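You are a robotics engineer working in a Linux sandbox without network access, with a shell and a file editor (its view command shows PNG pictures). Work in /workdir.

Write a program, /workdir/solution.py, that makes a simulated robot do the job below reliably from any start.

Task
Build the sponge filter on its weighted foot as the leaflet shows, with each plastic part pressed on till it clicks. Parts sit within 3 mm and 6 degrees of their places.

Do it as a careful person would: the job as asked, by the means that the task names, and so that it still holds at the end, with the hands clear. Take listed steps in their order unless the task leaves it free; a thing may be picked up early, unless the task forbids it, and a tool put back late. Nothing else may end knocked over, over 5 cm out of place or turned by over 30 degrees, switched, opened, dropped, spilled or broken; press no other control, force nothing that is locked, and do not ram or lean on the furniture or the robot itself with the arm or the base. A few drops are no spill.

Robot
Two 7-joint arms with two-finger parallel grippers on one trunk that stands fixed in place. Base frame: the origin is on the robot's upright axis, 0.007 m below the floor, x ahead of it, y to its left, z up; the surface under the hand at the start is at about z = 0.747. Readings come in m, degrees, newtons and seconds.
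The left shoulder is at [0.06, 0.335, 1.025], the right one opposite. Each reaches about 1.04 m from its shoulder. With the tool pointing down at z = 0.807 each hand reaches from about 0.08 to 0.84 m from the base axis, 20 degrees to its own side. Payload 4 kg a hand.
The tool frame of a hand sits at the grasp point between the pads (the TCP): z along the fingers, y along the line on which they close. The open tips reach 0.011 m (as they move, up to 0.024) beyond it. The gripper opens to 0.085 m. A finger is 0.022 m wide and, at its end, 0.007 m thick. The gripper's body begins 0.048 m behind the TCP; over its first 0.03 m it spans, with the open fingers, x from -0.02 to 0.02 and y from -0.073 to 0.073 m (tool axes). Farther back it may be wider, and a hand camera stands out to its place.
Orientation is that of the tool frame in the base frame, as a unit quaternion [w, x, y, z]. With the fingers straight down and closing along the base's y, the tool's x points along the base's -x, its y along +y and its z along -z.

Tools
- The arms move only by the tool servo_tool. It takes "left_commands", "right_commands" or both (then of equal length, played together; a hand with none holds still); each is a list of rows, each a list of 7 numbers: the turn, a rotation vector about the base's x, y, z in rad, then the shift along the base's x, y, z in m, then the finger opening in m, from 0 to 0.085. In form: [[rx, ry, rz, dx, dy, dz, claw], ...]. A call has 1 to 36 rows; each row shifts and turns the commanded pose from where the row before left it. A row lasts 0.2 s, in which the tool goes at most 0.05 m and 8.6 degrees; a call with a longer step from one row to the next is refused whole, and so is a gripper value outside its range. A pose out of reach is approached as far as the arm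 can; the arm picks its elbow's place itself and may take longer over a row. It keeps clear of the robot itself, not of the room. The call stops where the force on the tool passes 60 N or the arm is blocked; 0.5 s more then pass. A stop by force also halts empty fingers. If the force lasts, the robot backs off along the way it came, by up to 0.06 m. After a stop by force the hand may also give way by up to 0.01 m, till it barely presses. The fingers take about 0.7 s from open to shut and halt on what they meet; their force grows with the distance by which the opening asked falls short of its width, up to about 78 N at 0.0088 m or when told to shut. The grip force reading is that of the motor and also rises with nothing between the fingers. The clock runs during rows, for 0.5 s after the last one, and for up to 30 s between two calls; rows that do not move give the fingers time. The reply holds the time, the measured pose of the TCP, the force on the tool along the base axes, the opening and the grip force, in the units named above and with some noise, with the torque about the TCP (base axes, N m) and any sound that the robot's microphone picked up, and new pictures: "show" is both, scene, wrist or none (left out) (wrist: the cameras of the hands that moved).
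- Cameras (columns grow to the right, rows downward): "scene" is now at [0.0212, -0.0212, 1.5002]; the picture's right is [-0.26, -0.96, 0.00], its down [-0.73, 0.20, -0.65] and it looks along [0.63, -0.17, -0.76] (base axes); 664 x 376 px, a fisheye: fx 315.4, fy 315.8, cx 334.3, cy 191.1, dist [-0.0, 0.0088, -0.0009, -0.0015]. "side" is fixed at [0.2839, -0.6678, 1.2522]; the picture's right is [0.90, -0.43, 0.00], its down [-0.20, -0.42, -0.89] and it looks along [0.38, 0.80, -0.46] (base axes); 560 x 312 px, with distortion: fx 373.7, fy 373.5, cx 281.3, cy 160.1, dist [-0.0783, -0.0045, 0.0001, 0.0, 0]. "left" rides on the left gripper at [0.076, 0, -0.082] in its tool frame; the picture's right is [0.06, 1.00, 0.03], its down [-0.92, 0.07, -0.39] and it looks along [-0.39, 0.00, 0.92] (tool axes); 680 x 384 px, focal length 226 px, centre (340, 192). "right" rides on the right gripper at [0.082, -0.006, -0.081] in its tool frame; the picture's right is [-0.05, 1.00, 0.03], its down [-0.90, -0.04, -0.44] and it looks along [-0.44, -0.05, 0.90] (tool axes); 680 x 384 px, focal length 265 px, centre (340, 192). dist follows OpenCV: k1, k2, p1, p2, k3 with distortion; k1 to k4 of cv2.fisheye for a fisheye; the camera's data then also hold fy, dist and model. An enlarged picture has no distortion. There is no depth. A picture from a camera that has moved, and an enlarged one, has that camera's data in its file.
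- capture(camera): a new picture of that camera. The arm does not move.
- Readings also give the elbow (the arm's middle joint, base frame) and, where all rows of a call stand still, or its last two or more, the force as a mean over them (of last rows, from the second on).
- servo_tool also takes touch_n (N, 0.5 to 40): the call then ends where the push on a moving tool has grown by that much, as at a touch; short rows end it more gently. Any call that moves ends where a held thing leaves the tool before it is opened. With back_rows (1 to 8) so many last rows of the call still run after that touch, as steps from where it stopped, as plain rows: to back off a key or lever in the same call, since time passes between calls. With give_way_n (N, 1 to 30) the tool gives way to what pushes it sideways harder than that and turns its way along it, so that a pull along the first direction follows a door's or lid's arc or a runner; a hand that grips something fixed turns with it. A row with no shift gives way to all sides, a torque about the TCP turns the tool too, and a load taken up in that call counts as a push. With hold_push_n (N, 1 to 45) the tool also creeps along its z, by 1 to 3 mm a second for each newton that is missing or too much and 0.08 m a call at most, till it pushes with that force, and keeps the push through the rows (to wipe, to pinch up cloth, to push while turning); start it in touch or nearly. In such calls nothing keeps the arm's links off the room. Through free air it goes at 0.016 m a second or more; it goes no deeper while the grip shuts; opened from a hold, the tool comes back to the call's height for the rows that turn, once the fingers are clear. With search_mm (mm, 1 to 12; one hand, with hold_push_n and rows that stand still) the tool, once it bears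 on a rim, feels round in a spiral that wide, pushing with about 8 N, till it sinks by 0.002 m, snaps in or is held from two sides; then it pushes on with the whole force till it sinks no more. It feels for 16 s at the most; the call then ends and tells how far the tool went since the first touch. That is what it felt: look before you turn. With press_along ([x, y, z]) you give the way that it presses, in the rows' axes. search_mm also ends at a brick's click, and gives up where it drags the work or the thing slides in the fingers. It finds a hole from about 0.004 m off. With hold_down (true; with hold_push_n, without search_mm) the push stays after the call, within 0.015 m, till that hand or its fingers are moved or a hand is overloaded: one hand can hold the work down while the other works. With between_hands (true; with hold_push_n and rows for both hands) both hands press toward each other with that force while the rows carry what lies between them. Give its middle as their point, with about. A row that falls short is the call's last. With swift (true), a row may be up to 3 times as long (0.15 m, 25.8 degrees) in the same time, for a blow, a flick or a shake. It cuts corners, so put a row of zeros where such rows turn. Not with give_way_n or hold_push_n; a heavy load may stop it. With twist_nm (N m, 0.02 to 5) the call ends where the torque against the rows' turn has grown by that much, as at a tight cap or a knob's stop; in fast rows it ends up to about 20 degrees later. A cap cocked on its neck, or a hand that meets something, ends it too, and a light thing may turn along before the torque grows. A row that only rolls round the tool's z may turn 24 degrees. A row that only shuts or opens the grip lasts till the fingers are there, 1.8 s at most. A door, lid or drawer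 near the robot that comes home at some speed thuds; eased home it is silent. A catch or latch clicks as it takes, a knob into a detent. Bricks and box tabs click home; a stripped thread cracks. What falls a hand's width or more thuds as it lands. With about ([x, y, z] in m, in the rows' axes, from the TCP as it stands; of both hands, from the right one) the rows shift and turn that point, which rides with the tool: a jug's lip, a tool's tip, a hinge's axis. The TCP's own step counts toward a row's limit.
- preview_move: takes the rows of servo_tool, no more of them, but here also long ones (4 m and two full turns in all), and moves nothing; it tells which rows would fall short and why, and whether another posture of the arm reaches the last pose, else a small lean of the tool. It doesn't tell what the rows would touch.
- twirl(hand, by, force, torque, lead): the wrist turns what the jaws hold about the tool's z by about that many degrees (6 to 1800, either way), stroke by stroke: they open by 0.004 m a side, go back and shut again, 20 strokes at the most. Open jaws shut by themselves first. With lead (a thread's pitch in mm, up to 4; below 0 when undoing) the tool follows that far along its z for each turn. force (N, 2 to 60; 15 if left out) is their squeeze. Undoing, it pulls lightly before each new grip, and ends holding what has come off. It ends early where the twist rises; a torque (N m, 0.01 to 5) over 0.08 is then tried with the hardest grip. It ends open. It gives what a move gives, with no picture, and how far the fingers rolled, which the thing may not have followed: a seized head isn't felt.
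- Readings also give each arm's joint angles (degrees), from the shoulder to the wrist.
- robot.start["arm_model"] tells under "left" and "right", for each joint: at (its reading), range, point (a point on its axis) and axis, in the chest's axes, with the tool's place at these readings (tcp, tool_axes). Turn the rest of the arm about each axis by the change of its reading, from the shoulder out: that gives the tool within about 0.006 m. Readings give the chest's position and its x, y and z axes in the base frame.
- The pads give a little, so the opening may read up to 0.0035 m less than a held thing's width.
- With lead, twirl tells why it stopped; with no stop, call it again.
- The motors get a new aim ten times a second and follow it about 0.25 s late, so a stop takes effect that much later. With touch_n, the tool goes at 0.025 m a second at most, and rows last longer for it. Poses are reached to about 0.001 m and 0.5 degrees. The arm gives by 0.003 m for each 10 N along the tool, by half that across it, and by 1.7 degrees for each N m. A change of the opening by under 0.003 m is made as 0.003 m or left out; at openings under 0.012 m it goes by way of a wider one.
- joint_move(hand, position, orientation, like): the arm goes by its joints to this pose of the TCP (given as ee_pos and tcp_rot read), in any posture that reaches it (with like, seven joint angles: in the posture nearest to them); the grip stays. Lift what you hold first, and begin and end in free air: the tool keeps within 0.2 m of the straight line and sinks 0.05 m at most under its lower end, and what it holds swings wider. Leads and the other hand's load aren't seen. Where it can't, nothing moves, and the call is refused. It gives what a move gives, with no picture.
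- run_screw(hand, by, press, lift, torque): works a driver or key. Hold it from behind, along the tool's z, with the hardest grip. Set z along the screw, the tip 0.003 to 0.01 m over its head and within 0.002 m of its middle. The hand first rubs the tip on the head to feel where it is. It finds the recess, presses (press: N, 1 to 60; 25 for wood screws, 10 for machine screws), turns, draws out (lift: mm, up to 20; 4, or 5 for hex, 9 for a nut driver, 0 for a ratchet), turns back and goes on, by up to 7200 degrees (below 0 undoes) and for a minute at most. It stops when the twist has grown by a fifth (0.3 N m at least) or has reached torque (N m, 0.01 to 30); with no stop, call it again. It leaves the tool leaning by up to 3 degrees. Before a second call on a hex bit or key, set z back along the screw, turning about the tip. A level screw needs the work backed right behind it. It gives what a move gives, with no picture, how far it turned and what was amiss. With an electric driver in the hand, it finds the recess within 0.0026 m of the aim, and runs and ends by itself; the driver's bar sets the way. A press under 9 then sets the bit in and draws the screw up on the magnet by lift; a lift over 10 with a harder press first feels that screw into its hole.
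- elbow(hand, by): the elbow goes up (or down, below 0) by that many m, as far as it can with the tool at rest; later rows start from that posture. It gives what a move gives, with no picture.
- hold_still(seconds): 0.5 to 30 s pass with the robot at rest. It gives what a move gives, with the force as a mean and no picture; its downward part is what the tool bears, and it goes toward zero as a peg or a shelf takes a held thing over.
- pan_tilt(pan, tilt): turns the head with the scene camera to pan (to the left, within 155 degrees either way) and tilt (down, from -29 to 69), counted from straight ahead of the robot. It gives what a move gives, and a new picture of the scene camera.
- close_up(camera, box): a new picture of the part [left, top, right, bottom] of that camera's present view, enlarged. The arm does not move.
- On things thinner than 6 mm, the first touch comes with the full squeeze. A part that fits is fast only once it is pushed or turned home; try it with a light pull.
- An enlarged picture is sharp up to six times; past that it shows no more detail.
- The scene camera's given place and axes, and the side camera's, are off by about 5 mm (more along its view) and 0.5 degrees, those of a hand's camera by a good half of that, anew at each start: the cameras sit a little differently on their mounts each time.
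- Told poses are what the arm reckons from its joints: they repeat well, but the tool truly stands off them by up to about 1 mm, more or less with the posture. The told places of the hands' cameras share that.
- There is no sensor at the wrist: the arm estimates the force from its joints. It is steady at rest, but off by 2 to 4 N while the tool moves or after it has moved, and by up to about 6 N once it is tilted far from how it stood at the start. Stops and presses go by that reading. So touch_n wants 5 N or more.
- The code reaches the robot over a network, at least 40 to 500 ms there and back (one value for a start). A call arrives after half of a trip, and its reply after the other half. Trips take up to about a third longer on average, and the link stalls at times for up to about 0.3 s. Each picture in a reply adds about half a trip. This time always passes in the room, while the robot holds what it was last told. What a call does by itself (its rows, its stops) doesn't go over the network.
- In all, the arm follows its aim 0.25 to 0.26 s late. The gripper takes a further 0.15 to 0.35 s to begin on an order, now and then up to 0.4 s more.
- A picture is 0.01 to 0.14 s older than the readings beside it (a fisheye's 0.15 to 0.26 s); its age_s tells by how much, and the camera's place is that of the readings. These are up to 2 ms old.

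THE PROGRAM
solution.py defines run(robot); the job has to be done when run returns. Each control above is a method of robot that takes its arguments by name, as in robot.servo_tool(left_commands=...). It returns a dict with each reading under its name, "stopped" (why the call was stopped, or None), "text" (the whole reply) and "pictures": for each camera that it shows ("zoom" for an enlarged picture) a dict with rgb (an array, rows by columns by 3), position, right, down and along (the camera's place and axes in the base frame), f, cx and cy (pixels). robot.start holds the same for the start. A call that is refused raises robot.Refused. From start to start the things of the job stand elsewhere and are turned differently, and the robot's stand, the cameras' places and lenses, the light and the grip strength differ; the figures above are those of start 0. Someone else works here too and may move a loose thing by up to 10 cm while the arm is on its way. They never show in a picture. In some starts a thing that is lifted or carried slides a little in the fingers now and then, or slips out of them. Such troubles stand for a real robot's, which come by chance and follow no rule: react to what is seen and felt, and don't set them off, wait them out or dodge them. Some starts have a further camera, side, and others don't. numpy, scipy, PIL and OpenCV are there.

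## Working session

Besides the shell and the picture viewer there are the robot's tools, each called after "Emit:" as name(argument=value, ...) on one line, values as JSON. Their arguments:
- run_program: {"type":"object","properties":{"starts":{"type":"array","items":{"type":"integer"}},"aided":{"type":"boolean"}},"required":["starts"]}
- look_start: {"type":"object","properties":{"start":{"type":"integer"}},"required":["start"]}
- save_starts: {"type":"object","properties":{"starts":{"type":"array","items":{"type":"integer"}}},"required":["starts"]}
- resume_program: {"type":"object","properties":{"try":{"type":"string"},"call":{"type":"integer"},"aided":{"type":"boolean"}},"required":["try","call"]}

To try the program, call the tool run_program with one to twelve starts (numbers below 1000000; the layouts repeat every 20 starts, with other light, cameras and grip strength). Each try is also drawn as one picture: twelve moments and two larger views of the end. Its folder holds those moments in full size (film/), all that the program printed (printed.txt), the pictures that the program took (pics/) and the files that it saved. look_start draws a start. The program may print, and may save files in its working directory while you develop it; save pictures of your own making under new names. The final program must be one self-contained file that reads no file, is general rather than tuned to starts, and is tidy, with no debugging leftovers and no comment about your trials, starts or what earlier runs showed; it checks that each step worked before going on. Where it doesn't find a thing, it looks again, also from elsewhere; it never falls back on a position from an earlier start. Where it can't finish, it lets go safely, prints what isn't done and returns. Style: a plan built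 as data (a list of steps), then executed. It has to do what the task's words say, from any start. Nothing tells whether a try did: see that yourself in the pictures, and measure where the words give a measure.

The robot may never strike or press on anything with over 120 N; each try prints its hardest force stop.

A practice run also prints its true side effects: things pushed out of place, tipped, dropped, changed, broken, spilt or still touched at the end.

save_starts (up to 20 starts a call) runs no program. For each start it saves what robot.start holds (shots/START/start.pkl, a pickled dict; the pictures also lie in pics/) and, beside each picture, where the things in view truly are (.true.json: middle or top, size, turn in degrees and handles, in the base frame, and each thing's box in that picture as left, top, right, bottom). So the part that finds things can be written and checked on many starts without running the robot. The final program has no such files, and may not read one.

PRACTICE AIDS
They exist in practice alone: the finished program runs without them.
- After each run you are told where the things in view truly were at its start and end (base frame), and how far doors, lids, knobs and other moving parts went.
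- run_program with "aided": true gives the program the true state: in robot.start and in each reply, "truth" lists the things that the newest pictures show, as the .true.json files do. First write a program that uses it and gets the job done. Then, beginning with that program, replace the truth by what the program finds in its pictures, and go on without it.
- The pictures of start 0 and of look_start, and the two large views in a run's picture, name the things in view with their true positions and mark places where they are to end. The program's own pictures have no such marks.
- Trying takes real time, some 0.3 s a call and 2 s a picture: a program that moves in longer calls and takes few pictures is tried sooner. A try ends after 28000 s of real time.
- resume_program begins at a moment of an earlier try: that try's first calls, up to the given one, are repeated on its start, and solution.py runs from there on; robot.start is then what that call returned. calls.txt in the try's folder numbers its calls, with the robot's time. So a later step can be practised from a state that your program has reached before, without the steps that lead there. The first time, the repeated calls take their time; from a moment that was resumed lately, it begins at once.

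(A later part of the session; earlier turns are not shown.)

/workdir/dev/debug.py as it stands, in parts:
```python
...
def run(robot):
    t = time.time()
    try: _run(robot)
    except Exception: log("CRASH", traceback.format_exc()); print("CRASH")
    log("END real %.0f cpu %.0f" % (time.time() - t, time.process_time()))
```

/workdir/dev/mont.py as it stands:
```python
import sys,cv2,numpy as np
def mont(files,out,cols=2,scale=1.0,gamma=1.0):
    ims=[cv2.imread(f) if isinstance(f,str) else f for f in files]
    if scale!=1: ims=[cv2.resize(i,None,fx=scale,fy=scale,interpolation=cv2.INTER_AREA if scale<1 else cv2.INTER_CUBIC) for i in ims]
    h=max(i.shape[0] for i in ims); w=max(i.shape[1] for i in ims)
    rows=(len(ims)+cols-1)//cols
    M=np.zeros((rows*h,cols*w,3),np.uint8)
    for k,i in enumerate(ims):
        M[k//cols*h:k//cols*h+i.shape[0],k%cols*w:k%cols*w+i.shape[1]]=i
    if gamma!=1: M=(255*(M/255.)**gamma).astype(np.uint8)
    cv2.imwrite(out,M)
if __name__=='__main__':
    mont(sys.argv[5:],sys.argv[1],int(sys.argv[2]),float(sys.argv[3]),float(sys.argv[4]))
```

Emit:
run_program(starts=[2,3,7,9], aided=true)

```text
start 2: the program ran to its end; ended at 1032 s after 610 calls; force stops 0; side effects: none; picture: runs/017_start2/film.png
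truly, at the start (base frame, m): weighted filter foot middle [0.682, 0.106, 0.748], turned -105.0 degrees; ceramic ring middle [0.718, 0.389, 0.753], turned -169.0 degrees; coarse sponge middle [0.587, 0.288, 0.761], turned -103.0 degrees; fine sponge middle [0.735, 0.295, 0.757], turned 86.0 degrees; air stone middle [0.574, -0.112, 0.758], turned -45.0 degrees; slotted core middle [0.729, -0.07, 0.793], turned 116.0 degrees; sponge cap middle [0.673, -0.118, 0.764], turned -39.0 degrees; lift tube middle [0.77, 0.011, 0.752], turned -89.0 degrees; outlet spout middle [0.601, 0.021, 0.755], turned -90.0 degrees; air inlet middle [0.6, -0.069, 0.751], turned -157.0 degrees; sponge board middle [0.638, 0.361, 0.738], turned -96.0 degrees; tube board middle [0.672, -0.047, 0.742], turned -93.0 degrees; teal t-shirt middle [0.767, -0.358, 0.769], its own corners (two of the hem, then the upper outer ends) [[0.794, -0.417, 0.735], [0.745, -0.368, 0.735], [0.773, -0.252, 0.735], [0.805, -0.332, 0.735]], the middle of its top edge [0.788, -0.341, 0.81], 17% lying open
truly, at the end (base frame, m): weighted filter foot middle [0.681, 0.106, 0.748], turned -105.0 degrees; ceramic ring middle [0.681, 0.107, 0.76], turned 147.0 degrees; coarse sponge middle [0.68, 0.106, 0.788], turned -110.0 degrees; fine sponge middle [0.681, 0.107, 0.82], turned 48.0 degrees; air stone middle [0.681, 0.106, 0.847], turned -54.0 degrees; slotted core middle [0.681, 0.106, 0.8], turned 130.0 degrees; sponge cap middle [0.681, 0.106, 0.856], turned -25.0 degrees; lift tube middle [0.77, 0.011, 0.752], turned -89.0 degrees; outlet spout middle [0.601, 0.021, 0.755], turned -90.0 degrees; air inlet middle [0.6, -0.069, 0.751], turned -157.0 degrees; sponge board middle [0.638, 0.361, 0.738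], turned -96.0 degrees; tube board middle [0.672, -0.047, 0.742], turned -93.0 degrees; sponge filter leaflet middle [0.932, 0.097, 0.866], turned -90.0 degrees; orange towel middle [0.73, 0.623, 0.755], its own corners [[0.637, 0.627, 0.735], [0.682, 0.539, 0.735], [0.751, 0.503, 0.737], [0.818, 0.701, 0.735]], 23% lying open
The slotted core is home.
The ceramic ring is home.
The coarse sponge is home.
The fine sponge is home.
The air stone is home.
Setback: the top of the filter is not to be seen.
Setback: the top of the filter is not to be seen.
Setback: the top of the filter is not to be seen.
Setback: the top of the filter is not to be seen.
CRASH

start 3: the program ran to its end; ended at 349 s after 181 calls; force stops 0; side effects: sf core is still touched; picture: runs/017_start3/film.png
truly, at the start (base frame, m): weighted filter foot middle [0.64, 0.048, 0.755], turned -63.0 degrees; ceramic ring middle [0.602, 0.332, 0.76], turned 56.0 degrees; coarse sponge middle [0.798, 0.229, 0.768], turned -42.0 degrees; fine sponge middle [0.668, 0.274, 0.764], turned 89.0 degrees; air stone middle [0.621, -0.06, 0.765], turned -26.0 degrees; slotted core middle [0.715, -0.168, 0.8], turned -81.0 degrees; sponge cap middle [0.674, -0.086, 0.771], turned -67.0 degrees; lift tube middle [0.585, -0.234, 0.751], turned 111.0 degrees; outlet spout middle [0.592, -0.111, 0.762], turned 139.0 degrees; air inlet middle [0.776, -0.088, 0.749], turned -115.0 degrees; tube board middle [0.638, -0.133, 0.75], turned -97.0 degrees; sponge board middle [0.696, 0.277, 0.746], turned -85.0 degrees
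truly, at the end (base frame, m): weighted filter foot middle [0.64, 0.048, 0.755], turned -63.0 degrees; ceramic ring middle [0.602, 0.332, 0.76], turned 56.0 degrees; coarse sponge middle [0.798, 0.229, 0.768], turned -42.0 degrees; fine sponge middle [0.668, 0.274, 0.764], turned 89.0 degrees; air stone middle [0.621, -0.06, 0.765], turned -26.0 degrees; slotted core middle [0.619, -0.054, 0.965], turned -62.0 degrees; sponge cap middle [0.674, -0.086, 0.771], turned -67.0 degrees; lift tube middle [0.585, -0.234, 0.751], turned 111.0 degrees; outlet spout middle [0.592, -0.111, 0.762], turned 139.0 degrees; air inlet middle [0.774, -0.014, 0.749], turned 174.0 degrees; sponge board middle [0.696, 0.277, 0.746], turned -85.0 degrees; tube board middle [0.638, -0.133, 0.75], turned -97.0 degrees; sponge filter leaflet middle [0.952, 0.082, 0.874], turned -92.0 degrees; orange towel middle [0.785, 0.546, 0.762], its own corners [[0.692, 0.56, 0.742], [0.73, 0.468, 0.742], [0.795, 0.426, 0.744], [0.88, 0.616, 0.742]], 23% lying open
Setback: the slotted core is not in the fingers.
Setback: the right hand finds no clear way.
Setback: the right hand finds no clear way.
Setback: the right hand finds no clear way.
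CRASH

start 7: the program ran to its end; ended at 543 s after 383 calls; force stops 0; side effects: sf media is still touched; picture: runs/017_start7/film.png
truly, at the start (base frame, m): weighted filter foot middle [0.701, 0.167, 0.757], turned -73.0 degrees; ceramic ring middle [0.532, 0.343, 0.762], turned -147.0 degrees; coarse sponge middle [0.642, 0.369, 0.77], turned 116.0 degrees; fine sponge middle [0.709, 0.424, 0.766], turned 85.0 degrees; air stone middle [0.663, 0.043, 0.758], turned 51.0 degrees; slotted core middle [0.754, -0.102, 0.802], turned 97.0 degrees; sponge cap middle [0.587, -0.002, 0.773], turned -98.0 degrees; lift tube middle [0.869, -0.06, 0.753], turned 140.0 degrees; outlet spout middle [0.692, -0.153, 0.761], turned -129.0 degrees; air inlet middle [0.675, -0.094, 0.76], turned -158.0 degrees; sponge board middle [0.623, 0.388, 0.748], turned -94.0 degrees; tube board middle [0.674, -0.069, 0.752], turned -95.0 degrees
truly, at the end (base frame, m): weighted filter foot middle [0.7, 0.167, 0.757], turned -74.0 degrees; ceramic ring middle [0.702, 0.166, 0.873], turned 121.0 degrees; coarse sponge middle [0.642, 0.369, 0.77], turned 116.0 degrees; fine sponge middle [0.709, 0.424, 0.766], turned 85.0 degrees; air stone middle [0.663, 0.043, 0.758], turned 51.0 degrees; slotted core middle [0.7, 0.167, 0.809], turned 124.0 degrees; sponge cap middle [0.587, -0.002, 0.773], turned -98.0 degrees; lift tube middle [0.869, -0.06, 0.753], turned 140.0 degrees; outlet spout middle [0.692, -0.153, 0.761], turned -129.0 degrees; air inlet middle [0.675, -0.094, 0.76], turned -158.0 degrees; sponge board middle [0.623, 0.388, 0.748], turned -94.0 degrees; sponge filter leaflet middle [0.915, 0.252, 0.876], turned -86.0 degrees; tube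 board middle [0.674, -0.069, 0.752], turned -95.0 degrees; orange towel middle [0.696, 0.651, 0.764], its own corners [[0.603, 0.65, 0.744], [0.654, 0.565, 0.744], [0.725, 0.533, 0.746], [0.78, 0.735, 0.744]], 23% lying open
The slotted core is home.
Setback: the ceramic ring does not come in line with the filter.
Setback: the ceramic ring is not in the fingers.
CRASH

start 9: the program ran to its end; ended at 461 s after 328 calls; force stops 0; side effects: none; picture: runs/017_start9/film.png
truly, at the start (base frame, m): weighted filter foot middle [0.612, 0.08, 0.756], turned 140.0 degrees; ceramic ring middle [0.759, 0.331, 0.761], turned 63.0 degrees; coarse sponge middle [0.724, 0.252, 0.769], turned 119.0 degrees; fine sponge middle [0.64, 0.359, 0.765], turned 30.0 degrees; air stone middle [0.715, -0.14, 0.766], turned 26.0 degrees; slotted core middle [0.684, -0.184, 0.801], turned 162.0 degrees; sponge cap middle [0.677, -0.056, 0.772], turned 115.0 degrees; lift tube middle [0.756, -0.115, 0.752], turned 120.0 degrees; outlet spout middle [0.541, -0.138, 0.763], turned -11.0 degrees; air inlet middle [0.538, -0.23, 0.759], turned -78.0 degrees; tube board middle [0.624, -0.143, 0.75], turned -78.0 degrees; sponge board middle [0.652, 0.305, 0.746], turned -121.0 degrees; teal t-shirt middle [0.725, -0.418, 0.777], its own corners (two of the hem, then the upper outer ends) [[0.751, -0.478, 0.743], [0.703, -0.428, 0.743], [0.735, -0.312, 0.743], [0.764, -0.393, 0.743]], the middle of its top edge [0.747, -0.402, 0.819], 17% lying open
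truly, at the end (base frame, m): weighted filter foot middle [0.611, 0.08, 0.756], turned 140.0 degrees; ceramic ring middle [0.612, 0.08, 0.768], turned 87.0 degrees; coarse sponge middle [0.725, 0.252, 0.769], turned 118.0 degrees; fine sponge middle [0.64, 0.359, 0.765], turned 30.0 degrees; air stone middle [0.715, -0.14, 0.766], turned 26.0 degrees; slotted core middle [0.611, 0.08, 0.808], turned -118.0 degrees; sponge cap middle [0.677, -0.056, 0.772], turned 115.0 degrees; lift tube middle [0.756, -0.115, 0.752], turned 120.0 degrees; outlet spout middle [0.541, -0.138, 0.763], turned -11.0 degrees; air inlet middle [0.539, -0.23, 0.759], turned 5.0 degrees; tube board middle [0.624, -0.143, 0.75], turned -78.0 degrees; sponge board middle [0.652, 0.305, 0.746], turned -121.0 degrees; sponge filter leaflet middle [0.919, 0.093, 0.875], turned -89.0 degrees; teal t-shirt middle [0.725, -0.418, 0.777], its own corners (two of the hem, then the upper outer ends) [[0.751, -0.478, 0.743], [0.703, -0.428, 0.743], [0.735, -0.312, 0.743], [0.764, -0.393, 0.743]], the middle of its top edge [0.747, -0.402, 0.819], 17% lying open
Setback: the slotted core is not in the fingers.
The slotted core is home.
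The ceramic ring is home.
CRASH
```

```bash
cd /workdir && dev/L 017_start2 ' jm | pr | follow True| map | pegs 2| measured board'
```

```text
#### 017_start2
 6.5 calib left [0.3 3.7 8.] [-0.1 0. -0.2]
 17.8 calib right [0.1 -4. 0.7] [0.3 0.2 0.3]
 62.7 measured weighted foot 0.54 err[-1.3 0.7 -1.4] tilt 1.5/0 0.1s d002
 71.8 ===== slotted core
 101.3 measured slotted core 0.60 err[0.6 -0.9 0.4] tilt 0.2/0 0.6s d004
 101.3 measured sponge cap 0.71 err[0.9 -1.2 -0.8] tilt 0.2/0 0.6s 
 101.3 measured lift tube 0.66 err[2.9 -0.6 -1.3] tilt 89.0/90 0.4s 
 101.3 measured air inlet 0.76 err[0.5 -1. -1.9] tilt 90.6/90 0.7s 
 101.3 GRASP slotted core right cost 0.2 w 22/36 in tool [-64.7 -0. 30.2] pick tilt 75 roll -0 place tilt 75 hd 45 0.7s 6
 124.5 again 0.65 [-0.3 -0.8 1.6] err[0.2 -1.8 0.2] tilt 0.3/0 d007
 130.9 again 0.65 [-0.7 -0.1 0.2] err[-0.4 -1.9 0.4] tilt 0.1/0 d008
 150.5 held 0.65 sup [77. 72.] d [0.1 0.8 -0.1] [0.6 -0.3 0.] rel [-1. -0.3 59.6] TRUE[-1. 0. 59.] 0  d009
 161.1 held 0.69 sup [79. 74.] d [-0.2 -0.8 0.2] [-0.3 0.3 0.] rel [0.6 -0.9 31.6] TRUE[0. 0. 31.] 0  d010
 169.2 held 0.68 sup [81. 74.] d [1. 0.5 -0.1] [0.5 -0.5 0.] rel [-0.6 0.1 31.6] TRUE[-1. 1. 31.] 1  d011
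 184.6 pressed 13.7 of 9.0
 197.9 ! servo_tool stopped in row 3 (right hand): the arm was blocked; the comm heard snap
 199.4 pressed 1.8 of 5.2
 204.6 INSPECT 0.70 sup [77. 77.] d [0.1 0.9 0.4] [0.3 0.1 1.3] rel [0. 0. 16.3] TRUE[0. 0. 16.] 0  d012
 204.6 ===== ceramic ring
 252.2 measured ceramic ring 0.81 err[-0.3 0.1 -1.5] tilt 0.1/0 0.5s d014
 252.2 pegs 1
 252.2 measured fine sponge 0.85 err[0.5 -0.8 -2.1] tilt 0.1/0 0.4s 
 252.2 measured coarse sponge 0.82 err[-0.9 0.4 -1.6] tilt 0.1/0 0.4s 
 252.2 GRASP ceramic ring left cost 2.2 w 57/71 in tool [-17.2 -0. 17.1] pick tilt 55 roll -0 place tilt 55 hd -45 0.8s 16
 263.0 again 0.83 [-0.6 -0.1 0.6] err[-0.9 -0.1 -0.7] tilt 0.2/0 d017
 268.2 again 0.71 [0.2 -0. 0.3] err[-0.8 -0.1 -0.5] tilt 0.0/0 d018
 288.9 held 0.79 sup [71. 86.] d [0.6 -0.1 -0.7] [-0.8 -0.7 -0.] rel [0.6 0.3 148.6] TRUE[1. 1. 148.] 0  d019
 298.2 held 0.45 sup [61. 51.] d [0.5 -0.5 0.1] [-0.8 -0.6 -0.] rel [0.3 0.1 130.3] TRUE[1. 0. 121.] 0  d020
 305.3 held 0.40 sup [76. 52.] d [-1.4 1. 1.1] [2.7 2.8 -0.] rel [-0.3 -0.4 110.6] TRUE[0. 0. 110.] 0  d021
 312.4 held 0.47 sup [61. 52.] d [0.8 0.1 0.1] [0.4 0.3 0.] rel [-0. 0.4 128.8] TRUE[0. 0. 119.] 2  d022
 319.6 held 0.47 sup [77. 61.] d [-1.1 0.9 0.2] [2.3 2.3 0.] rel [0.2 -0.3 112.6] TRUE[1. 0. 111.] 0  d023
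 319.6 SETBACK the ceramic ring does not come in line with the filter
 329.5 held 0.80 sup [74. 87.] d [-0.7 0.2 0.4] [0.9 0.7 0.] rel [0.2 -0.6 148.9] TRUE[0. 0. 148.] 0  d024
 338.7 held 0.46 sup [59. 51.] d [0.4 -0.1 0.3] [-0.8 -0.7 -0.] rel [0. 1. 129.4] TRUE[0. 0. 120.] 1  d025
 345.8 held 0.46 sup [77. 61.] d [-2.2 1.7 2.1] [5.4 5.4 0.] rel [-0.4 -0.6 112.6] TRUE[0. 0. 111.] 0  d026
 352.8 held 0.47 sup [77. 62.] d [0.6 -0.6 -10.2] [-0.8 -0.7 -0.] rel [-0.4 -0.4 118.8] TRUE[0. 0. 118.] 0  d027
 359.8 held 0.48 sup [77. 62.] d [0.1 -0.3 -7.7] [-0.7 -0.7 -0.] rel [0.5 0.2 120.7] TRUE[1. 0. 119.] 0  d028
 373.0 pressed 9.9 of 9.0
 398.8 pressed 91.9 of 93.0
 403.9 INSPECT 0.80 sup [76. 84.] d [0.2 0.4 0.2] [0. -0.3 2.5] rel [0. 0.5 15.7] TRUE[0. 1. 16.] 0  d029
 403.9 ===== coarse sponge
 457.1 measured coarse sponge 0.84 err[-0.2 0.1 -1.5] tilt 0.0/0 0.5s d031
 457.1 pegs 1
 457.1 measured fine sponge 0.83 err[1.7 -0.2 -2.1] tilt 0.2/0 0.4s 
 457.1 GRASP coarse sponge right cost 0.6 w 57/71 in tool [-26.3 -0. 17.4] pick tilt 65 roll -0 place tilt 65 hd 50 0.9s 33
 478.3 again 0.79 [1.1 -0.5 1.] err[0.9 -0.4 -0.4] tilt 0.3/0 d034
 483.7 again 0.83 [0. -0.2 0.4] err[0.9 -0.6 -0.] tilt 0.1/0 d035
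 520.3 held 0.73 sup [76. 77.] d [0. 0.8 0.5] [1.6 -1.5 0.] rel [0.6 1.3 149.4] TRUE[0. 2. 149.] 0  d036
 529.9 held 0.75 sup [80. 80.] d [0.1 0.7 0.] [1.4 -1.2 -0.] rel [0.2 -0.2 120.7] TRUE[0. 0. 120.] 1  d037
 543.9 pressed 9.0 of 9.0
 565.5 pressed 75.4 of 75.1
 570.6 INSPECT 0.83 sup [75. 87.] d [0. 0.3 -0.5] [0.1 0. 0.2] rel [-0.7 0.6 35.9] TRUE[0. 1. 36.] 0  d038
 570.6 ===== fine sponge
 607.9 measured fine sponge 0.88 err[-0. -0.2 -1.2] tilt 0.1/0 0.6s d040
 607.9 pegs 1
 607.9 GRASP fine sponge left cost 0.9 w 57/71 in tool [-17.2 -0. 17.1] pick tilt 55 roll -0 place tilt 55 hd -45 1.1s 42
 618.1 again 0.85 [-0.4 0.1 0.5] err[-0.4 -0. -0.9] tilt 0.1/0 d043
 623.5 again 0.80 [-0.1 -0.1 0.1] err[-0.5 -0.2 -0.8] tilt 0.1/0 d044
 645.3 held 0.63 sup [75. 65.] d [0.4 -0.1 -0.1] [0. 0.7 0.] rel [0.7 0.3 148.7] TRUE[1. 1. 148.] 0  d045
 654.7 held 0.60 sup [66. 59.] d [0.5 0.5 0.2] [1.4 1.8 -0.] rel [-0.5 -0.2 120.5] TRUE[-1. 0. 120.] 0  d046
 665.8 ! servo_tool stopped in row 1 (left hand): the held thing left the tool; heard None
 667.3 ! servo_tool stopped in row 1 (left hand): the held thing left the tool; heard None
 668.9 pressed 9.6 of 9.0
 684.3 pressed 37.9 of 37.9
 689.6 INSPECT 0.76 sup [69. 78.] d [0. -0.6 -0.1] [-0.1 -0.2 2.4] rel [-0.1 0.1 71.9] TRUE[0. 0. 72.] 0  d047
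 689.6 ===== air stone
 735.3 measured air stone 0.83 err[0.7 -0.7 -0.4] tilt 0.1/0 0.6s d049
 735.3 measured air inlet 0.72 err[1.4 -0.6 -1.3] tilt 90.3/90 0.8s 
 735.3 measured sponge cap 0.67 err[1.7 -1. -0.7] tilt 0.2/0 0.7s 
 735.3 measured outlet spout 0.71 err[1.5 8. 0.4] tilt 90.7/90 1.9s 
 735.3 GRASP air stone left cost 4.0 w 12/26 in tool [-30.9 -0. 15.4] pick tilt 75 roll -0 place tilt 75 hd -45 3.9s 51
 764.6 again 0.76 [-1.3 0.9 0.4] err[-0.6 0.1 -1.] tilt 0.0/0 d052
 769.5 again 0.75 [-0.2 0.1 0.2] err[-0.8 0.3 -0.8] tilt 0.1/0 d053
 797.5 follow False [681. 106.5 732.6] 0.1s d054_follow
 797.5 SETBACK the filter is not where it was
 811.0 held 0.69 sup [72. 79.] d [0.3 -0.6 -0.4] [-0.1 0.1 0.] rel [0.6 -0.2 149.4] TRUE[1. 0. 149.] 0  d055
 819.7 held 0.71 sup [68. 81.] d [-0.2 0.3 -0.3] [3.1 2.9 -0.] rel [0.2 0. 120.5] TRUE[0. 0. 120.] 1  d056
 832.4 pressed 9.8 of 9.0
 839.8 pressed 11.5 of 11.6
 845.1 INSPECT 0.84 sup [66. 85.] d [-0.5 -0. 0.1] [-0. 0. 0.2] rel [-0.5 -0. 98.1] TRUE[0. 0. 98.] 0  d057
 845.1 ===== sponge cap
 893.0 measured sponge cap 0.70 err[0.9 -0.9 -0.4] tilt 0.1/0 0.8s d059
 893.0 measured air inlet 0.80 err[0.7 -0.5 -1.6] tilt 89.9/90 0.8s 
 893.0 measured outlet spout 0.71 err[0.7 8. 0.4] tilt 90.7/90 2.0s 
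 893.0 measured lift tube 0.69 err[2.5 0.1 0.1] tilt 90.0/90 0.4s 
 893.0 GRASP sponge cap right cost 0.7 w 30/44 in tool [-21.8 -0. 19.4] pick tilt 65 roll 0 place tilt 65 hd 50 1.1s 61
 906.3 again 0.76 [-0.3 -0.2 0.8] err[0.7 -1.1 -0.6] tilt 0.1/0 d062
 912.3 again 0.74 [-0.4 0. 0.4] err[0.3 -1.1 -0.2] tilt 0.1/0 d063
 933.5 held 0.47 sup [66. 56.] d [0.2 -0.1 0.3] [-0.2 0.5 -0.] rel [-0.4 0.7 160.9] TRUE[-1. 2. 160.] 0  d064
 943.6 held 0.54 sup [67. 56.] d [0.6 1.1 -0.4] [1.3 -1.4 0.] rel [-0.9 1.2 132.2] TRUE[-1. 1. 132.] 1  d065
 951.8 held 0.70 sup [68. 76.] d [-0.1 0.6 -0.6] [0.4 -0.4 -0.] rel [-0. 0.2 132.2] TRUE[0. 0. 132.] 1  d066
 966.0 pressed 10.0 of 9.0
 982.7 ! servo_tool None heard snap
 984.3 pressed 20.4 of 24.2
 989.5 SETBACK the top of the filter is not to be seen
 999.2 SETBACK the top of the filter is not to be seen
1008.9 SETBACK the top of the filter is not to be seen
1018.2 SETBACK the top of the filter is not to be seen
1027.8 SETBACK the top of the filter is not to be seen
1027.8 CRASH Traceback (most recent call last):
 File "solution.py", line 2004, in run
 try: _run(robot)
 ~~~~^^^^^^^
 File "solution.py", line 1897, in run
 builder.perform(to_do[0])
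 ~~~~~~~~~~~~~~~^^^^^^^^^^
 File "solution.py", line 1935, in g
 t = time.process_time(); r = f(*a, **k); _S["dt"] = time.process_time() - t
 ~^^^^^^^^^
 File "solution.py", line 1747, in perform
 self.persist(attempt)
 ~~~~~~~~~~~~^^^^^^^^^
 File "solution.py", line 1697, in persist
 return action()
 File "solution.py", line 1730, in attempt
 pose = self.surveyor.inspect(step, watcher)
 File "solution.py", line 1673, in inspect
 pose = self.part_at_filter(part, pictures, best_poses(hits, 3), swing=10)
 File "solution.py", line 1935, in g
 t = time.process_time(); r = f(*a, **k); _S["dt"] = time.process_time() - t
 ~^^^^^^^^^
 File "solution.py", line 1641, in part_at_filter
 raise Setback("the top of the filter is not to be seen")
 ~~~~~~~^^^^^^^^^^^^^^^^^^^^^^^^^^^^^^^^^^^^^^^^^^^
 File "solution.py", line 1956, in _sb
 if _S["sb"] > _LIMIT: raise RuntimeError("too many setbacks")
 ^^^^^^^^^^^^^^^^^^^^^^^^^^^^^^^^^^^^^^^
RuntimeError: too many setbacks

1027.8 END real 1229 cpu 136
```

```bash
cd /workdir && for s in 3 7 9; do dev/L 017_start$s ' jm | pr | follow True| map | pegs 2| measured |calib'; done
```

```text
#### 017_start3
 59.3 ===== slotted core
 82.2 pegs 1
 82.2 GRASP slotted core right cost 0.4 w 22/36 in tool [-48. -0. 35.2] pick tilt 65 roll -0 place tilt 65 hd 50 0.7s 6
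 96.0 again 0.63 [-0.6 -0.2 1.2] err[-1.1 1.1 1.1] tilt 0.0/0 d007
 101.5 again 0.65 [0.4 -0.3 -0.6] err[-0.7 0.8 0.4] tilt 0.2/0 d008
 106.9 ! joint_move stopped (right hand): the held thing left the tool; the comm heard None
 119.8 held NONE 0.27 sup [35.] d [-1.9 -1.1 -0.3] [-1. 1.1 0.1] rel [-2.3 -3.1 43.4] TRUE[125. -196. -33.] 97  d009
 119.8 SETBACK the slotted core is not in the fingers
 127.5 INSPECT NONE 0.14 sup [20.] d [-0.6 0.4 7.1] [0.1 0.6 -0.1] rel [-1.3 3.3 21.1] TRUE[125. -196. -33.] 97  d010
 174.0 pegs 1
 174.0 GRASP slotted core right cost 1.5 w 22/36 in tool [-91.6 0. -1.3] pick tilt 9 roll 0 place tilt 100 hd 40 0.2s 14
 180.3 SETBACK the right hand finds no clear way
 217.0 pegs 1
 217.0 GRASP slotted core right cost 1.3 w 22/36 in tool [-89.6 0. -3.] pick tilt 9 roll 0 place tilt 100 hd 40 0.2s 18
 222.2 SETBACK the right hand finds no clear way
 258.7 pegs 1
 258.7 GRASP slotted core right cost 1.3 w 22/36 in tool [-89.6 0. -3.] pick tilt 9 roll 0 place tilt 100 hd 40 0.2s 22
 263.8 SETBACK the right hand finds no clear way
 304.1 pegs 1
 304.1 GRASP slotted core right cost 1.3 w 22/36 in tool [-89.6 0. -3.] pick tilt 10 roll 0 place tilt 100 hd 40 0.2s 26
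 319.0 again 0.46 [-0.4 -0.4 0.] err[-1.8 0.2 2.8] tilt 90.5/97 d027
 322.8 again 0.45 [1.5 0.7 -2.6] err[-0.3 0.9 0.2] tilt 91.2/97 d028
 345.8 SETBACK joint_move was refused: it found no way there; nothing moved
 347.2 SETBACK joint_move was refused: it found no way there; nothing moved
 348.8 SETBACK joint_move was refused: it found no way there; nothing moved
 348.8 CRASH Traceback (most recent call last):
 File "solution.py", line 975, in call
 reply = getattr(self.robot, name)(**{key: np.asarray(value).tolist() for key, value in arguments.items()})
 ~~~~~~~~~~~~^^
Refused: it found no way there; nothing moved

During handling of the above exception, another exception occurred:

Traceback (most recent call last):
 File "solution.py", line 2004, in run
 try: _run(robot)
 ~~~~^^^^^^^
 File "solution.py", line 1897, in run
 builder.perform(to_do[0])
 ~~~~~~~~~~~~~~~^^^^^^^^^^
 File "solution.py", line 1935, in g
 t = time.process_time(); r = f(*a, **k); _S["dt"] = time.process_time() - t
 ~^^^^^^^^^
 File "solution.py", line 1747, in perform
 self.persist(attempt)
 ~~~~~~~~~~~~^^^^^^^^^
 File "solution.py", line 1697, in persist
 return action()
 File "solution.py", line 1735, in attempt
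 self.mount(step, grasp)
 ~~~~~~~~~~^^^^^^^^^^^^^
 File "solution.py", line 1827, in mount
 self.enter(step, hand, grasp.goal.R)
 ~~~~~~~~~~^^^^^^^^^^^^^^^^^^^^^^^^^^
 File "solution.py", line 1849, in enter
 self.approach(step, hand, over())
 ~~~~~~~~~~~~~^^^^^^^^^^^^^^^^^^^^
 File "solution.py", line 1820, in approach
 hand.travel(hand.raised(tool))
 ~~~~~~~~~~~^^^^^^^^^^^^^^^^^^^
 File "solution.py", line 1284, in travel
 self.swing(pose, joints)
 ~~~~~~~~~~^^^^^^^^^^^^^^
 File "solution.py", line 1293, in swing
 stopped = self.carry(lambda: self.link.call("joint_move", hand=self.side, position=pose.p,
 File "solution.py", line 1301, in carry
 stopped = move()["stopped"]
 ~~~~^^
 File "solution.py", line 1293, in <lambda>
 stopped = self.carry(lambda: self.link.call("joint_move", hand=self.side, position=pose.p,
 ~~~~~~~~~~~~~~^^^^^^^^^^^^^^^^^^^^^^^^^^^^^^^^^^^^^^^^^^^^^^^
 File "solution.py", line 1935, in g
 t = time.process_time(); r = f(*a, **k); _S["dt"] = time.process_time() - t
 ~^^^^^^^^^
 File "solution.py", line 977, in call
 raise Setback(f"{name} was refused: {refusal}") from None
 ~~~~~~~^^^^^^^^^^^^^^^^^^^^^^^^^^^^^^^^^^
 File "solution.py", line 1956, in _sb
 if _S["sb"] > _LIMIT: raise RuntimeError("too many setbacks")
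 ^^^^^^^^^^^^^^^^^^^^^^^^^^^^^^^^^^^^^^^
RuntimeError: too many setbacks

 348.8 END real 385 cpu 67
#### 017_start7
 62.2 ===== slotted core
 87.5 GRASP slotted core right cost 0.4 w 22/36 in tool [-48. -0. 35.2] pick tilt 65 roll -0 place tilt 65 hd 45 0.7s 6
 105.5 again 0.67 [-0.2 -0.1 0.4] err[0.3 0.5 0.2] tilt 0.1/0 d007
 111.1 again 0.69 [-0.3 -0.3 0.1] err[-0. 0.2 0.3] tilt 0.1/0 d008
 127.2 held 0.66 sup [76. 72.] d [0.4 0.8 -0.4] [0.4 -0.2 -0.] rel [1.5 1.2 61.3] TRUE[1. 2. 62.] 0  d009
 133.8 held 0.69 sup [77. 69.] d [1.1 1.3 0.1] [0.6 -0.6 -0.] rel [0.6 0.3 32.8] TRUE[0. 1. 33.] 0  d010
 143.5 pressed 9.1 of 9.0
 151.9 ! servo_tool None heard snap
 153.9 pressed 6.3 of 9.5
 158.8 INSPECT 0.69 sup [79. 78.] d [-0.4 0.9 0.3] [0.6 0.4 0.8] rel [0.2 -0.2 16.] TRUE[0. 0. 16.] 0  d011
 158.8 ===== ceramic ring
 200.9 GRASP ceramic ring left cost 2.4 w 57/71 in tool [-17.2 -0. 17.1] pick tilt 55 roll -0 place tilt 55 hd -50 1.6s 15
 219.8 again 0.70 [0.6 0. 0.7] err[0.9 0.2 0.4] tilt 0.2/0 d016
 223.4 again 0.70 [-0.4 -0.1 0.2] err[0.6 0.1 0.6] tilt 0.3/0 d017
 246.5 held 0.73 sup [70. 79.] d [-0.4 -0.3 -0.1] [-0.9 -0.7 -0.] rel [0.9 -0. 149.9] TRUE[1. 0. 150.] 0  d018
 252.1 held 0.34 sup [70. 42.] d [0.5 1.1 -0.1] [2.5 2.2 -0.] rel [-0.4 0.1 130.1] TRUE[0. 0. 120.] 0  d019
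 256.4 held 0.50 sup [81. 59.] d [-1.2 2.5 -0.4] [6.1 5.4 0.] rel [-1.1 -0.5 111.3] TRUE[0. 0. 110.] 0  d020
 260.6 held 0.41 sup [72. 44.] d [1.4 0.2 -0.9] [-0.9 -0.8 -0.] rel [0.9 1. 128.1] TRUE[1. 0. 118.] 1  d021
 264.9 held 0.48 sup [83. 56.] d [-0.4 0.4 0.7] [1. 0.8 -0.] rel [0.4 -0.8 110.7] TRUE[0. -1. 111.] 0  d022
 264.9 SETBACK the ceramic ring does not come in line with the filter
 271.2 held 0.73 sup [72. 79.] d [-0.2 0.2 -0.1] [-0.9 -1. -0.] rel [-0.4 -0.2 149.4] TRUE[0. 0. 149.] 0  d023
 277.6 held 0.43 sup [80. 60.] d [-1. -0.6 -6.] [1.6 1.3 0.] rel [-1.3 -0.6 122.9] TRUE[0. 0. 121.] 0  d024
 282.7 held 0.41 sup [75. 46.] d [1. 0.1 -1.1] [0.2 0.4 -0.] rel [1.2 1.3 127.1] TRUE[2. 1. 117.] 1  d025
 287.1 held 0.50 sup [79. 61.] d [-0.2 2.4 -0.4] [6.2 5. 0.1] rel [0.8 -0.9 109.7] TRUE[0. 0. 110.] 0  d026
 291.4 held 0.38 sup [71. 40.] d [0.9 -0. -0.1] [0.7 0.5 0.] rel [0.2 2.2 130.1] TRUE[-1. 0. 121.] 0  d027
 291.4 SETBACK the ceramic ring does not come in line with the filter
 297.5 held 0.74 sup [75. 81.] d [-1.2 0.9 -0.2] [0.8 0.6 -0.] rel [-0.9 -2.7 141.6] TRUE[-1. -2. 141.] 0  d028
 303.2 held 0.53 sup [84. 62.] d [-1.7 0.7 2.1] [0.9 1. -0.] rel [-0.3 0.2 122.] TRUE[0. 0. 120.] 0  d029
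 307.5 held 0.40 sup [74. 48.] d [1.2 1. -0.3] [0.8 0.7 0.] rel [0.8 1.1 128.3] TRUE[1. 0. 118.] 0  d030
 311.8 held 0.53 sup [83. 62.] d [-2.1 2.5 2.1] [6.2 5.2 -0.] rel [-1.4 -0.8 110.7] TRUE[-1. 0. 110.] 0  d031
 316.1 held 0.42 sup [74. 48.] d [1.1 0. 0.2] [-1. -0.9 -0.] rel [1. 0.1 129.3] TRUE[1. 0. 119.] 1  d032
 316.1 SETBACK the ceramic ring does not come in line with the filter
 343.3 INSPECT NONE 0.25 sup [27.] d [0.7 0.3 -0.5] [-0.2 0.1 -0.] rel [-2.1 3.2 117.5] TRUE[-168. 176. 9.] 0  d033
 387.8 GRASP ceramic ring left cost 2.4 w 57/71 in tool [-17.2 -0. 17.1] pick tilt 55 roll 0 place tilt 55 hd -45 1.5s 37
 406.2 again 0.72 [0.4 0.1 0.7] err[0.6 0.3 0.4] tilt 0.2/0 d038
 409.8 again 0.67 [-0. -0.4 0.2] err[0.6 -0.1 0.6] tilt 0.3/0 d039
 429.6 SETBACK joint_move was refused: it found no way there; nothing moved
 431.0 SETBACK joint_move was refused: it found no way there; nothing moved
 435.2 ! joint_move stopped (left hand): the held thing left the tool; the comma heard thud
 435.2 SETBACK the ceramic ring is not in the fingers
 441.0 INSPECT NONE 0.21 sup [21.] d [-4.7 1.2 -13.7] [0.5 -0.6 -0.1] rel [-2.1 4. 97.9] TRUE[-158. 83. -0.] 0  d040
 485.1 pegs 1
 485.1 GRASP ceramic ring right cost 2.4 w 57/71 in tool [-17.2 -0. 17.1] pick tilt 55 roll -0 place tilt 55 hd 45 1.6s 44
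 503.8 again 0.67 [0.2 -0.8 0.2] err[0.5 0.2 -0.] tilt 0.2/0 d045
 507.4 again 0.70 [-0.1 0. 0.1] err[0.3 0.2 0.1] tilt 0.1/0 d046
 526.6 held 0.67 sup [76. 83.] d [0. 0.3 -0.4] [0.5 -1. -0.] rel [0.7 1.6 149.1] TRUE[1. 2. 149.] 0  d047
 533.9 held 0.30 sup [85. 39.] d [0.4 0.8 -0.] [1.9 -2. -0.] rel [-2.1 -0.7 119.6] TRUE[0. -1. 120.] 0  d048
 538.9 held NONE 0.39 sup [52.] d [-0.2 -1.6 -2.1] [-2.1 1.9 0.1] rel [0.7 -3.7 122.2] TRUE[2. -1. 120.] 19  d049
 538.9 SETBACK the ceramic ring sits badly in the fingers
 538.9 CRASH Traceback (most recent call last):
 File "solution.py", line 2004, in run
 try: _run(robot)
 ~~~~^^^^^^^
 File "solution.py", line 1897, in run
 builder.perform(to_do[0])
 ~~~~~~~~~~~~~~~^^^^^^^^^^
 File "solution.py", line 1935, in g
 t = time.process_time(); r = f(*a, **k); _S["dt"] = time.process_time() - t
 ~^^^^^^^^^
 File "solution.py", line 1747, in perform
 self.persist(attempt)
 ~~~~~~~~~~~~^^^^^^^^^
 File "solution.py", line 1697, in persist
 return action()
 File "solution.py", line 1735, in attempt
 self.mount(step, grasp)
 ~~~~~~~~~~^^^^^^^^^^^^^
 File "solution.py", line 1827, in mount
 self.enter(step, hand, grasp.goal.R)
 ~~~~~~~~~~^^^^^^^^^^^^^^^^^^^^^^^^^^
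 File "solution.py", line 1857, in enter
 self.surveyor.measure_load(hand)
 ~~~~~~~~~~~~~~~~~~~~~~~~~~^^^^^^
 File "solution.py", line 1660, in measure_load
 raise Setback(f"the {part.name} sits badly in the fingers")
 ~~~~~~~^^^^^^^^^^^^^^^^^^^^^^^^^^^^^^^^^^^^^^^^^^^^^^
 File "solution.py", line 1956, in _sb
 if _S["sb"] > _LIMIT: raise RuntimeError("too many setbacks")
 ^^^^^^^^^^^^^^^^^^^^^^^^^^^^^^^^^^^^^^^
RuntimeError: too many setbacks

 538.9 END real 702 cpu 99
#### 017_start9
 58.1 ===== slotted core
 80.2 GRASP slotted core left cost 0.3 w 22/36 in tool [-51.2 -0. 26.5] pick tilt 75 roll -0 place tilt 75 hd -50 1.5s 6
 102.3 again 0.69 [0.1 0.7 -0.1] err[0.5 0.2 -1.1] tilt 0.7/0 d007
 107.5 again 0.71 [-0.5 0.7 0.2] err[-0. 0.9 -0.9] tilt 0.2/0 d008
 122.6 follow False [611.9 81. 740.9] 0.2s d009_follow
 122.6 SETBACK the filter is not where it was
 122.6 follow False [611.9 81. 740.9] 0.2s d010_follow
 122.6 SETBACK the filter is not where it was
 122.6 SETBACK the filter is not to be seen
 124.8 SETBACK the right hand finds no clear way
 129.6 ! joint_move stopped (left hand): the held thing left the tool; the comma heard None
 129.6 SETBACK the slotted core is not in the fingers
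 133.5 INSPECT NONE 0.21 sup [29.] d [0.1 0.6 0.2] [0.6 0. 0.] rel [-0.6 -2.4 29.6] TRUE[25. -206. -30.] 90  d011
 174.6 GRASP slotted core right cost 1.0 w 22/36 in tool [-89. -0. 14.8] pick tilt 0 roll 0 place tilt 90 hd 50 0.3s 15
 196.4 again 0.72 [-0.3 -0.4 1.] err[0.1 -0.3 -0.3] tilt 89.9/90 d016
 199.9 again 0.67 [-0.1 -0.2 -0.6] err[0. -0.6 -0.9] tilt 89.3/90 d017
 226.0 held 0.67 sup [77. 75.] d [-0.4 1.6 1.5] [0.8 -0.5 -0.] rel [1.7 0.6 62.6] TRUE[0. 2. 62.] 2  d018
 231.6 held 0.71 sup [79. 74.] d [-0.1 0.3 1.5] [0.3 -0. 0.] rel [-0.9 -0.8 32.7] TRUE[-1. 0. 32.] 1  d019
 236.0 held 0.71 sup [79. 75.] d [-0.3 -1.9 -0.] [-0.9 0.5 0.] rel [-0.5 0.1 31.5] TRUE[-1. 2. 31.] 0  d020
 245.6 pressed 13.9 of 9.0
 251.7 ! servo_tool None heard snap
 252.8 pressed 1.4 of 5.3
 257.0 INSPECT 0.64 sup [78. 67.] d [-0. 0.1 -0.3] [0.2 0.1 -1.3] rel [0.1 -0.5 15.9] TRUE[0. 0. 16.] 0  d021
 257.0 ===== ceramic ring
 298.2 pegs 1
 298.2 GRASP ceramic ring left cost 2.3 w 57/71 in tool [-17.2 -0. 17.1] pick tilt 55 roll 0 place tilt 55 hd -50 0.5s 25
 306.2 again 0.79 [-0. 0.4 0.2] err[-0.6 1.1 -0.8] tilt 0.2/0 d026
 309.4 again 0.82 [0.1 0.1 -0.] err[-0.5 1.1 -0.8] tilt 0.2/0 d027
 329.2 held 0.84 sup [69. 87.] d [-0.5 0.2 -0.4] [0. 0.7 -0.] rel [0.9 -1.5 150.4] TRUE[1. 0. 150.] 1  d028
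 333.8 held 0.58 sup [71. 64.] d [-0.1 0.6 -0.4] [2.7 2.3 0.] rel [-0.8 0. 122.6] TRUE[0. 1. 120.] 0  d029
 337.3 held 0.45 sup [65. 47.] d [1.3 0.2 -0.6] [0.6 0.6 -0.] rel [0.4 1.3 126.9] TRUE[0. 1. 117.] 0  d030
 340.8 held 0.45 sup [77. 48.] d [0.1 0.2 0.9] [0.9 0.8 0.] rel [0. -0.4 122.2] TRUE[0. 0. 110.] 0  d031
 344.3 held 0.55 sup [79. 61.] d [-1.5 2.5 2.9] [6.3 5.2 0.1] rel [-0.6 -0.8 111.5] TRUE[0. 0. 109.] 0  d032
 344.3 SETBACK the ceramic ring does not come in line with the filter
 349.5 held 0.83 sup [68. 87.] d [0.3 -0.1 -0.9] [-1.2 -1.2 -0.] rel [0.4 0.1 148.] TRUE[1. 1. 148.] 0  d033
 354.1 held 0.44 sup [59. 48.] d [0.4 -0.1 0.4] [0.9 0.9 0.] rel [0.3 0.9 129.2] TRUE[0. 1. 120.] 1  d034
 357.7 held 0.46 sup [78. 48.] d [1.4 -0.2 -0.2] [-1. -0.7 -0.] rel [-0.4 -0.6 122.1] TRUE[0. 0. 111.] 0  d035
 361.3 held 0.45 sup [80. 48.] d [0.7 0.3 0.5] [0.9 0.8 0.] rel [-0. 0.6 120.5] TRUE[0. 1. 109.] 0  d036
 368.3 pressed 9.5 of 9.0
 382.4 pressed 82.5 of 93.6
 386.4 INSPECT 0.79 sup [75. 71.] d [0.5 0.1 0.3] [0.2 0. 6.1] rel [0.5 0.2 15.4] TRUE[1. 0. 16.] 0  d037
 386.4 ===== coarse sponge
 426.7 GRASP coarse sponge left cost 0.5 w 57/71 in tool [-26.3 -0. 17.4] pick tilt 65 roll 0 place tilt 65 hd -50 0.6s 41
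 436.9 again 0.78 [0.1 -0.1 0.2] err[-0.6 0.9 -0.9] tilt 0.0/0 d042
 440.5 again 0.80 [-0.1 -0.4 0.1] err[-0.7 0.5 -0.8] tilt 0.1/0 d043
 443.1 ! servo_tool stopped in row 2 (left hand): the held thing left the tool; heard None
 457.8 held NONE 0.19 sup [28.] d [5.5 -0.1 -9.8] [-12.5 -10.5 0.] rel [-5.7 13.2 131.6] TRUE[114. 172. 9.] 0  d044
 457.8 SETBACK the coarse sponge is not in the fingers
 457.8 CRASH Traceback (most recent call last):
 File "solution.py", line 2004, in run
 try: _run(robot)
 ~~~~^^^^^^^
 File "solution.py", line 1897, in run
 builder.perform(to_do[0])
 ~~~~~~~~~~~~~~~^^^^^^^^^^
 File "solution.py", line 1935, in g
 t = time.process_time(); r = f(*a, **k); _S["dt"] = time.process_time() - t
 ~^^^^^^^^^
 File "solution.py", line 1747, in perform
 self.persist(attempt)
 ~~~~~~~~~~~~^^^^^^^^^
 File "solution.py", line 1697, in persist
 return action()
 File "solution.py", line 1735, in attempt
 self.mount(step, grasp)
 ~~~~~~~~~~^^^^^^^^^^^^^
 File "solution.py", line 1827, in mount
 self.enter(step, hand, grasp.goal.R)
 ~~~~~~~~~~^^^^^^^^^^^^^^^^^^^^^^^^^^
 File "solution.py", line 1850, in enter
 self.surveyor.measure_load(hand)
 ~~~~~~~~~~~~~~~~~~~~~~~~~~^^^^^^
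 File "solution.py", line 1659, in measure_load
 hand.check_load()
 ~~~~~~~~~~~~~~~^^
 File "solution.py", line 1217, in check_load
 raise Setback(f"the {load.part.name} is not in the fingers")
 ~~~~~~~^^^^^^^^^^^^^^^^^^^^^^^^^^^^^^^^^^^^^^^^^^^^^^^
 File "solution.py", line 1956, in _sb
 if _S["sb"] > _LIMIT: raise RuntimeError("too many setbacks")
 ^^^^^^^^^^^^^^^^^^^^^^^^^^^^^^^^^^^^^^^
RuntimeError: too many setbacks

 457.8 END real 614 cpu 88
```

```bash
cd /workdir && sed -i 's/log("CRASH", traceback.format_exc())/log("CRASH", "limit" if _S.get("sb", 0) > _LIMIT else traceback.format_exc()[-900:])/' dev/debug.py && python3 dev/mont.py v/a.png 2 1 1 runs/017_start2/d054_follow.jpg runs/017_start9/d009_follow.jpg && python3 dev/mont.py v/b.png 1 0.8 1 runs/017_start2/d019*.jpg runs/017_start2/d020*.jpg runs/017_start2/d066*.jpg; grep -E ' jm |SETB|GRASP' runs/017_start3/log.txt | tail -22 | cut -c1-150;  grep -E ' jm |SETB|GRASP' runs/017_start7/log.txt | grep -E '^ (40|41|42|43)'
```

```text
 258.7    jm right [ 686. -226.  815.] [-15.  54.  -6. 101. -97.  42. 150.] 
 258.7  GRASP slotted core right cost 1.3 w 22/36 in tool [-89.6   0.   -3. ] pick tilt 9 roll 0 place tilt 100 hd 40 0.2s 22
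 263.8 SETBACK the right hand finds no clear way
 267.5    jm left [ 360.  440. 1050.] [-19. -12.   1. 120.   0.  52.   0.] 
 275.7    jm right [ 360. -440. 1050.] [-19. -12.   1. 120.   0.  52.   0.] 
 286.2    jm right [ 670. -194. 1026.] [ 10.  20.  -2. 109. -42.   1.  19.] 
 289.6    jm right [656. -89. 839.] [ 38.  51.  -6.  99. -84. -51.  38.] 
 291.6    jm right [656. -89. 889.] [ 38.  46.  -7.  98. -90. -51.  46.] 
 295.8    jm right [ 675. -155.  889.] [ -5.  43. -30. 117. -24. -36.  35.] 
 299.4    jm right [ 631. -228.  796.] [-10.  44. -19. 109. -56.   2.  85.] 
 302.6    jm right [ 694. -222.  889.] [-15.  45.  -7. 100. -87.  41. 135.] 
 304.1    jm right [ 694. -222.  815.] [-14.  54.  -6. 100. -97.  42. 148.] 
 304.1  GRASP slotted core right cost 1.3 w 22/36 in tool [-89.6   0.   -3. ] pick tilt 10 roll 0 place tilt 100 hd 40 0.2s 26
 314.4    jm right [ 666. -177.  817.] [  5.  44.  -0.  99. -63.  21.  88.] 
 319.0    jm right [ 799. -132.  817.] [15. 71.  5. 25. -7. 73. 11.] 
 331.3    jm left [ 536.  552. 1157.] [-24.  -4.   1. 121.  59.   0. -44.] OFF 12
 335.7    jm left [ 485.  327. 1050.] [-30.   4.   1. 123. 117. -52. -87.] 
 339.8    jm left [610. 214. 822.] [-17.  66.   6.  92.  97. -82. -22.] 
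 345.8    jm right [635. -45. 942.] [  7.  33. -19. 114.  10. -20.   2.] 
 345.8 SETBACK joint_move was refused: it found no way there; nothing moved
 347.2 SETBACK joint_move was refused: it found no way there; nothing moved
 348.8 SETBACK joint_move was refused: it found no way there; nothing moved
 400.0    jm left [677. 565. 858.] [ -5.  42.  13. 100.  72.  11. -82.] 
 404.8    jm left [533. 339. 921.] [  27.   52.    6.   75.   37.   91. -137.] 
 406.2    jm left [533. 339. 810.] [  27.   62.    6.   76.   37.   82. -145.] 
 419.1    jm right [ 727. -333. 1004.] [  2.  27.   6. 108.  34. -12. -10.] 
 423.1    jm right [639.  37. 871.] [  9.  66.   0.  96.  63. -77. -16.] 
 425.6    jm left [453. 339. 917.] [  32.   45.    7.   92.   35.   85. -146.] 
 429.6    jm left [536. 255. 917.] [  31.   31.   -9.  129.   98.   55. -154.] 
 429.6 SETBACK joint_move was refused: it found no way there; nothing moved
 431.0 SETBACK joint_move was refused: it found no way there; nothing moved
 435.2    jm left [630. 182. 915.] [  14.   28.   -5.  113.   90.    8. -100.] OFF 45
 435.2 SETBACK the ceramic ring is not in the fingers
```

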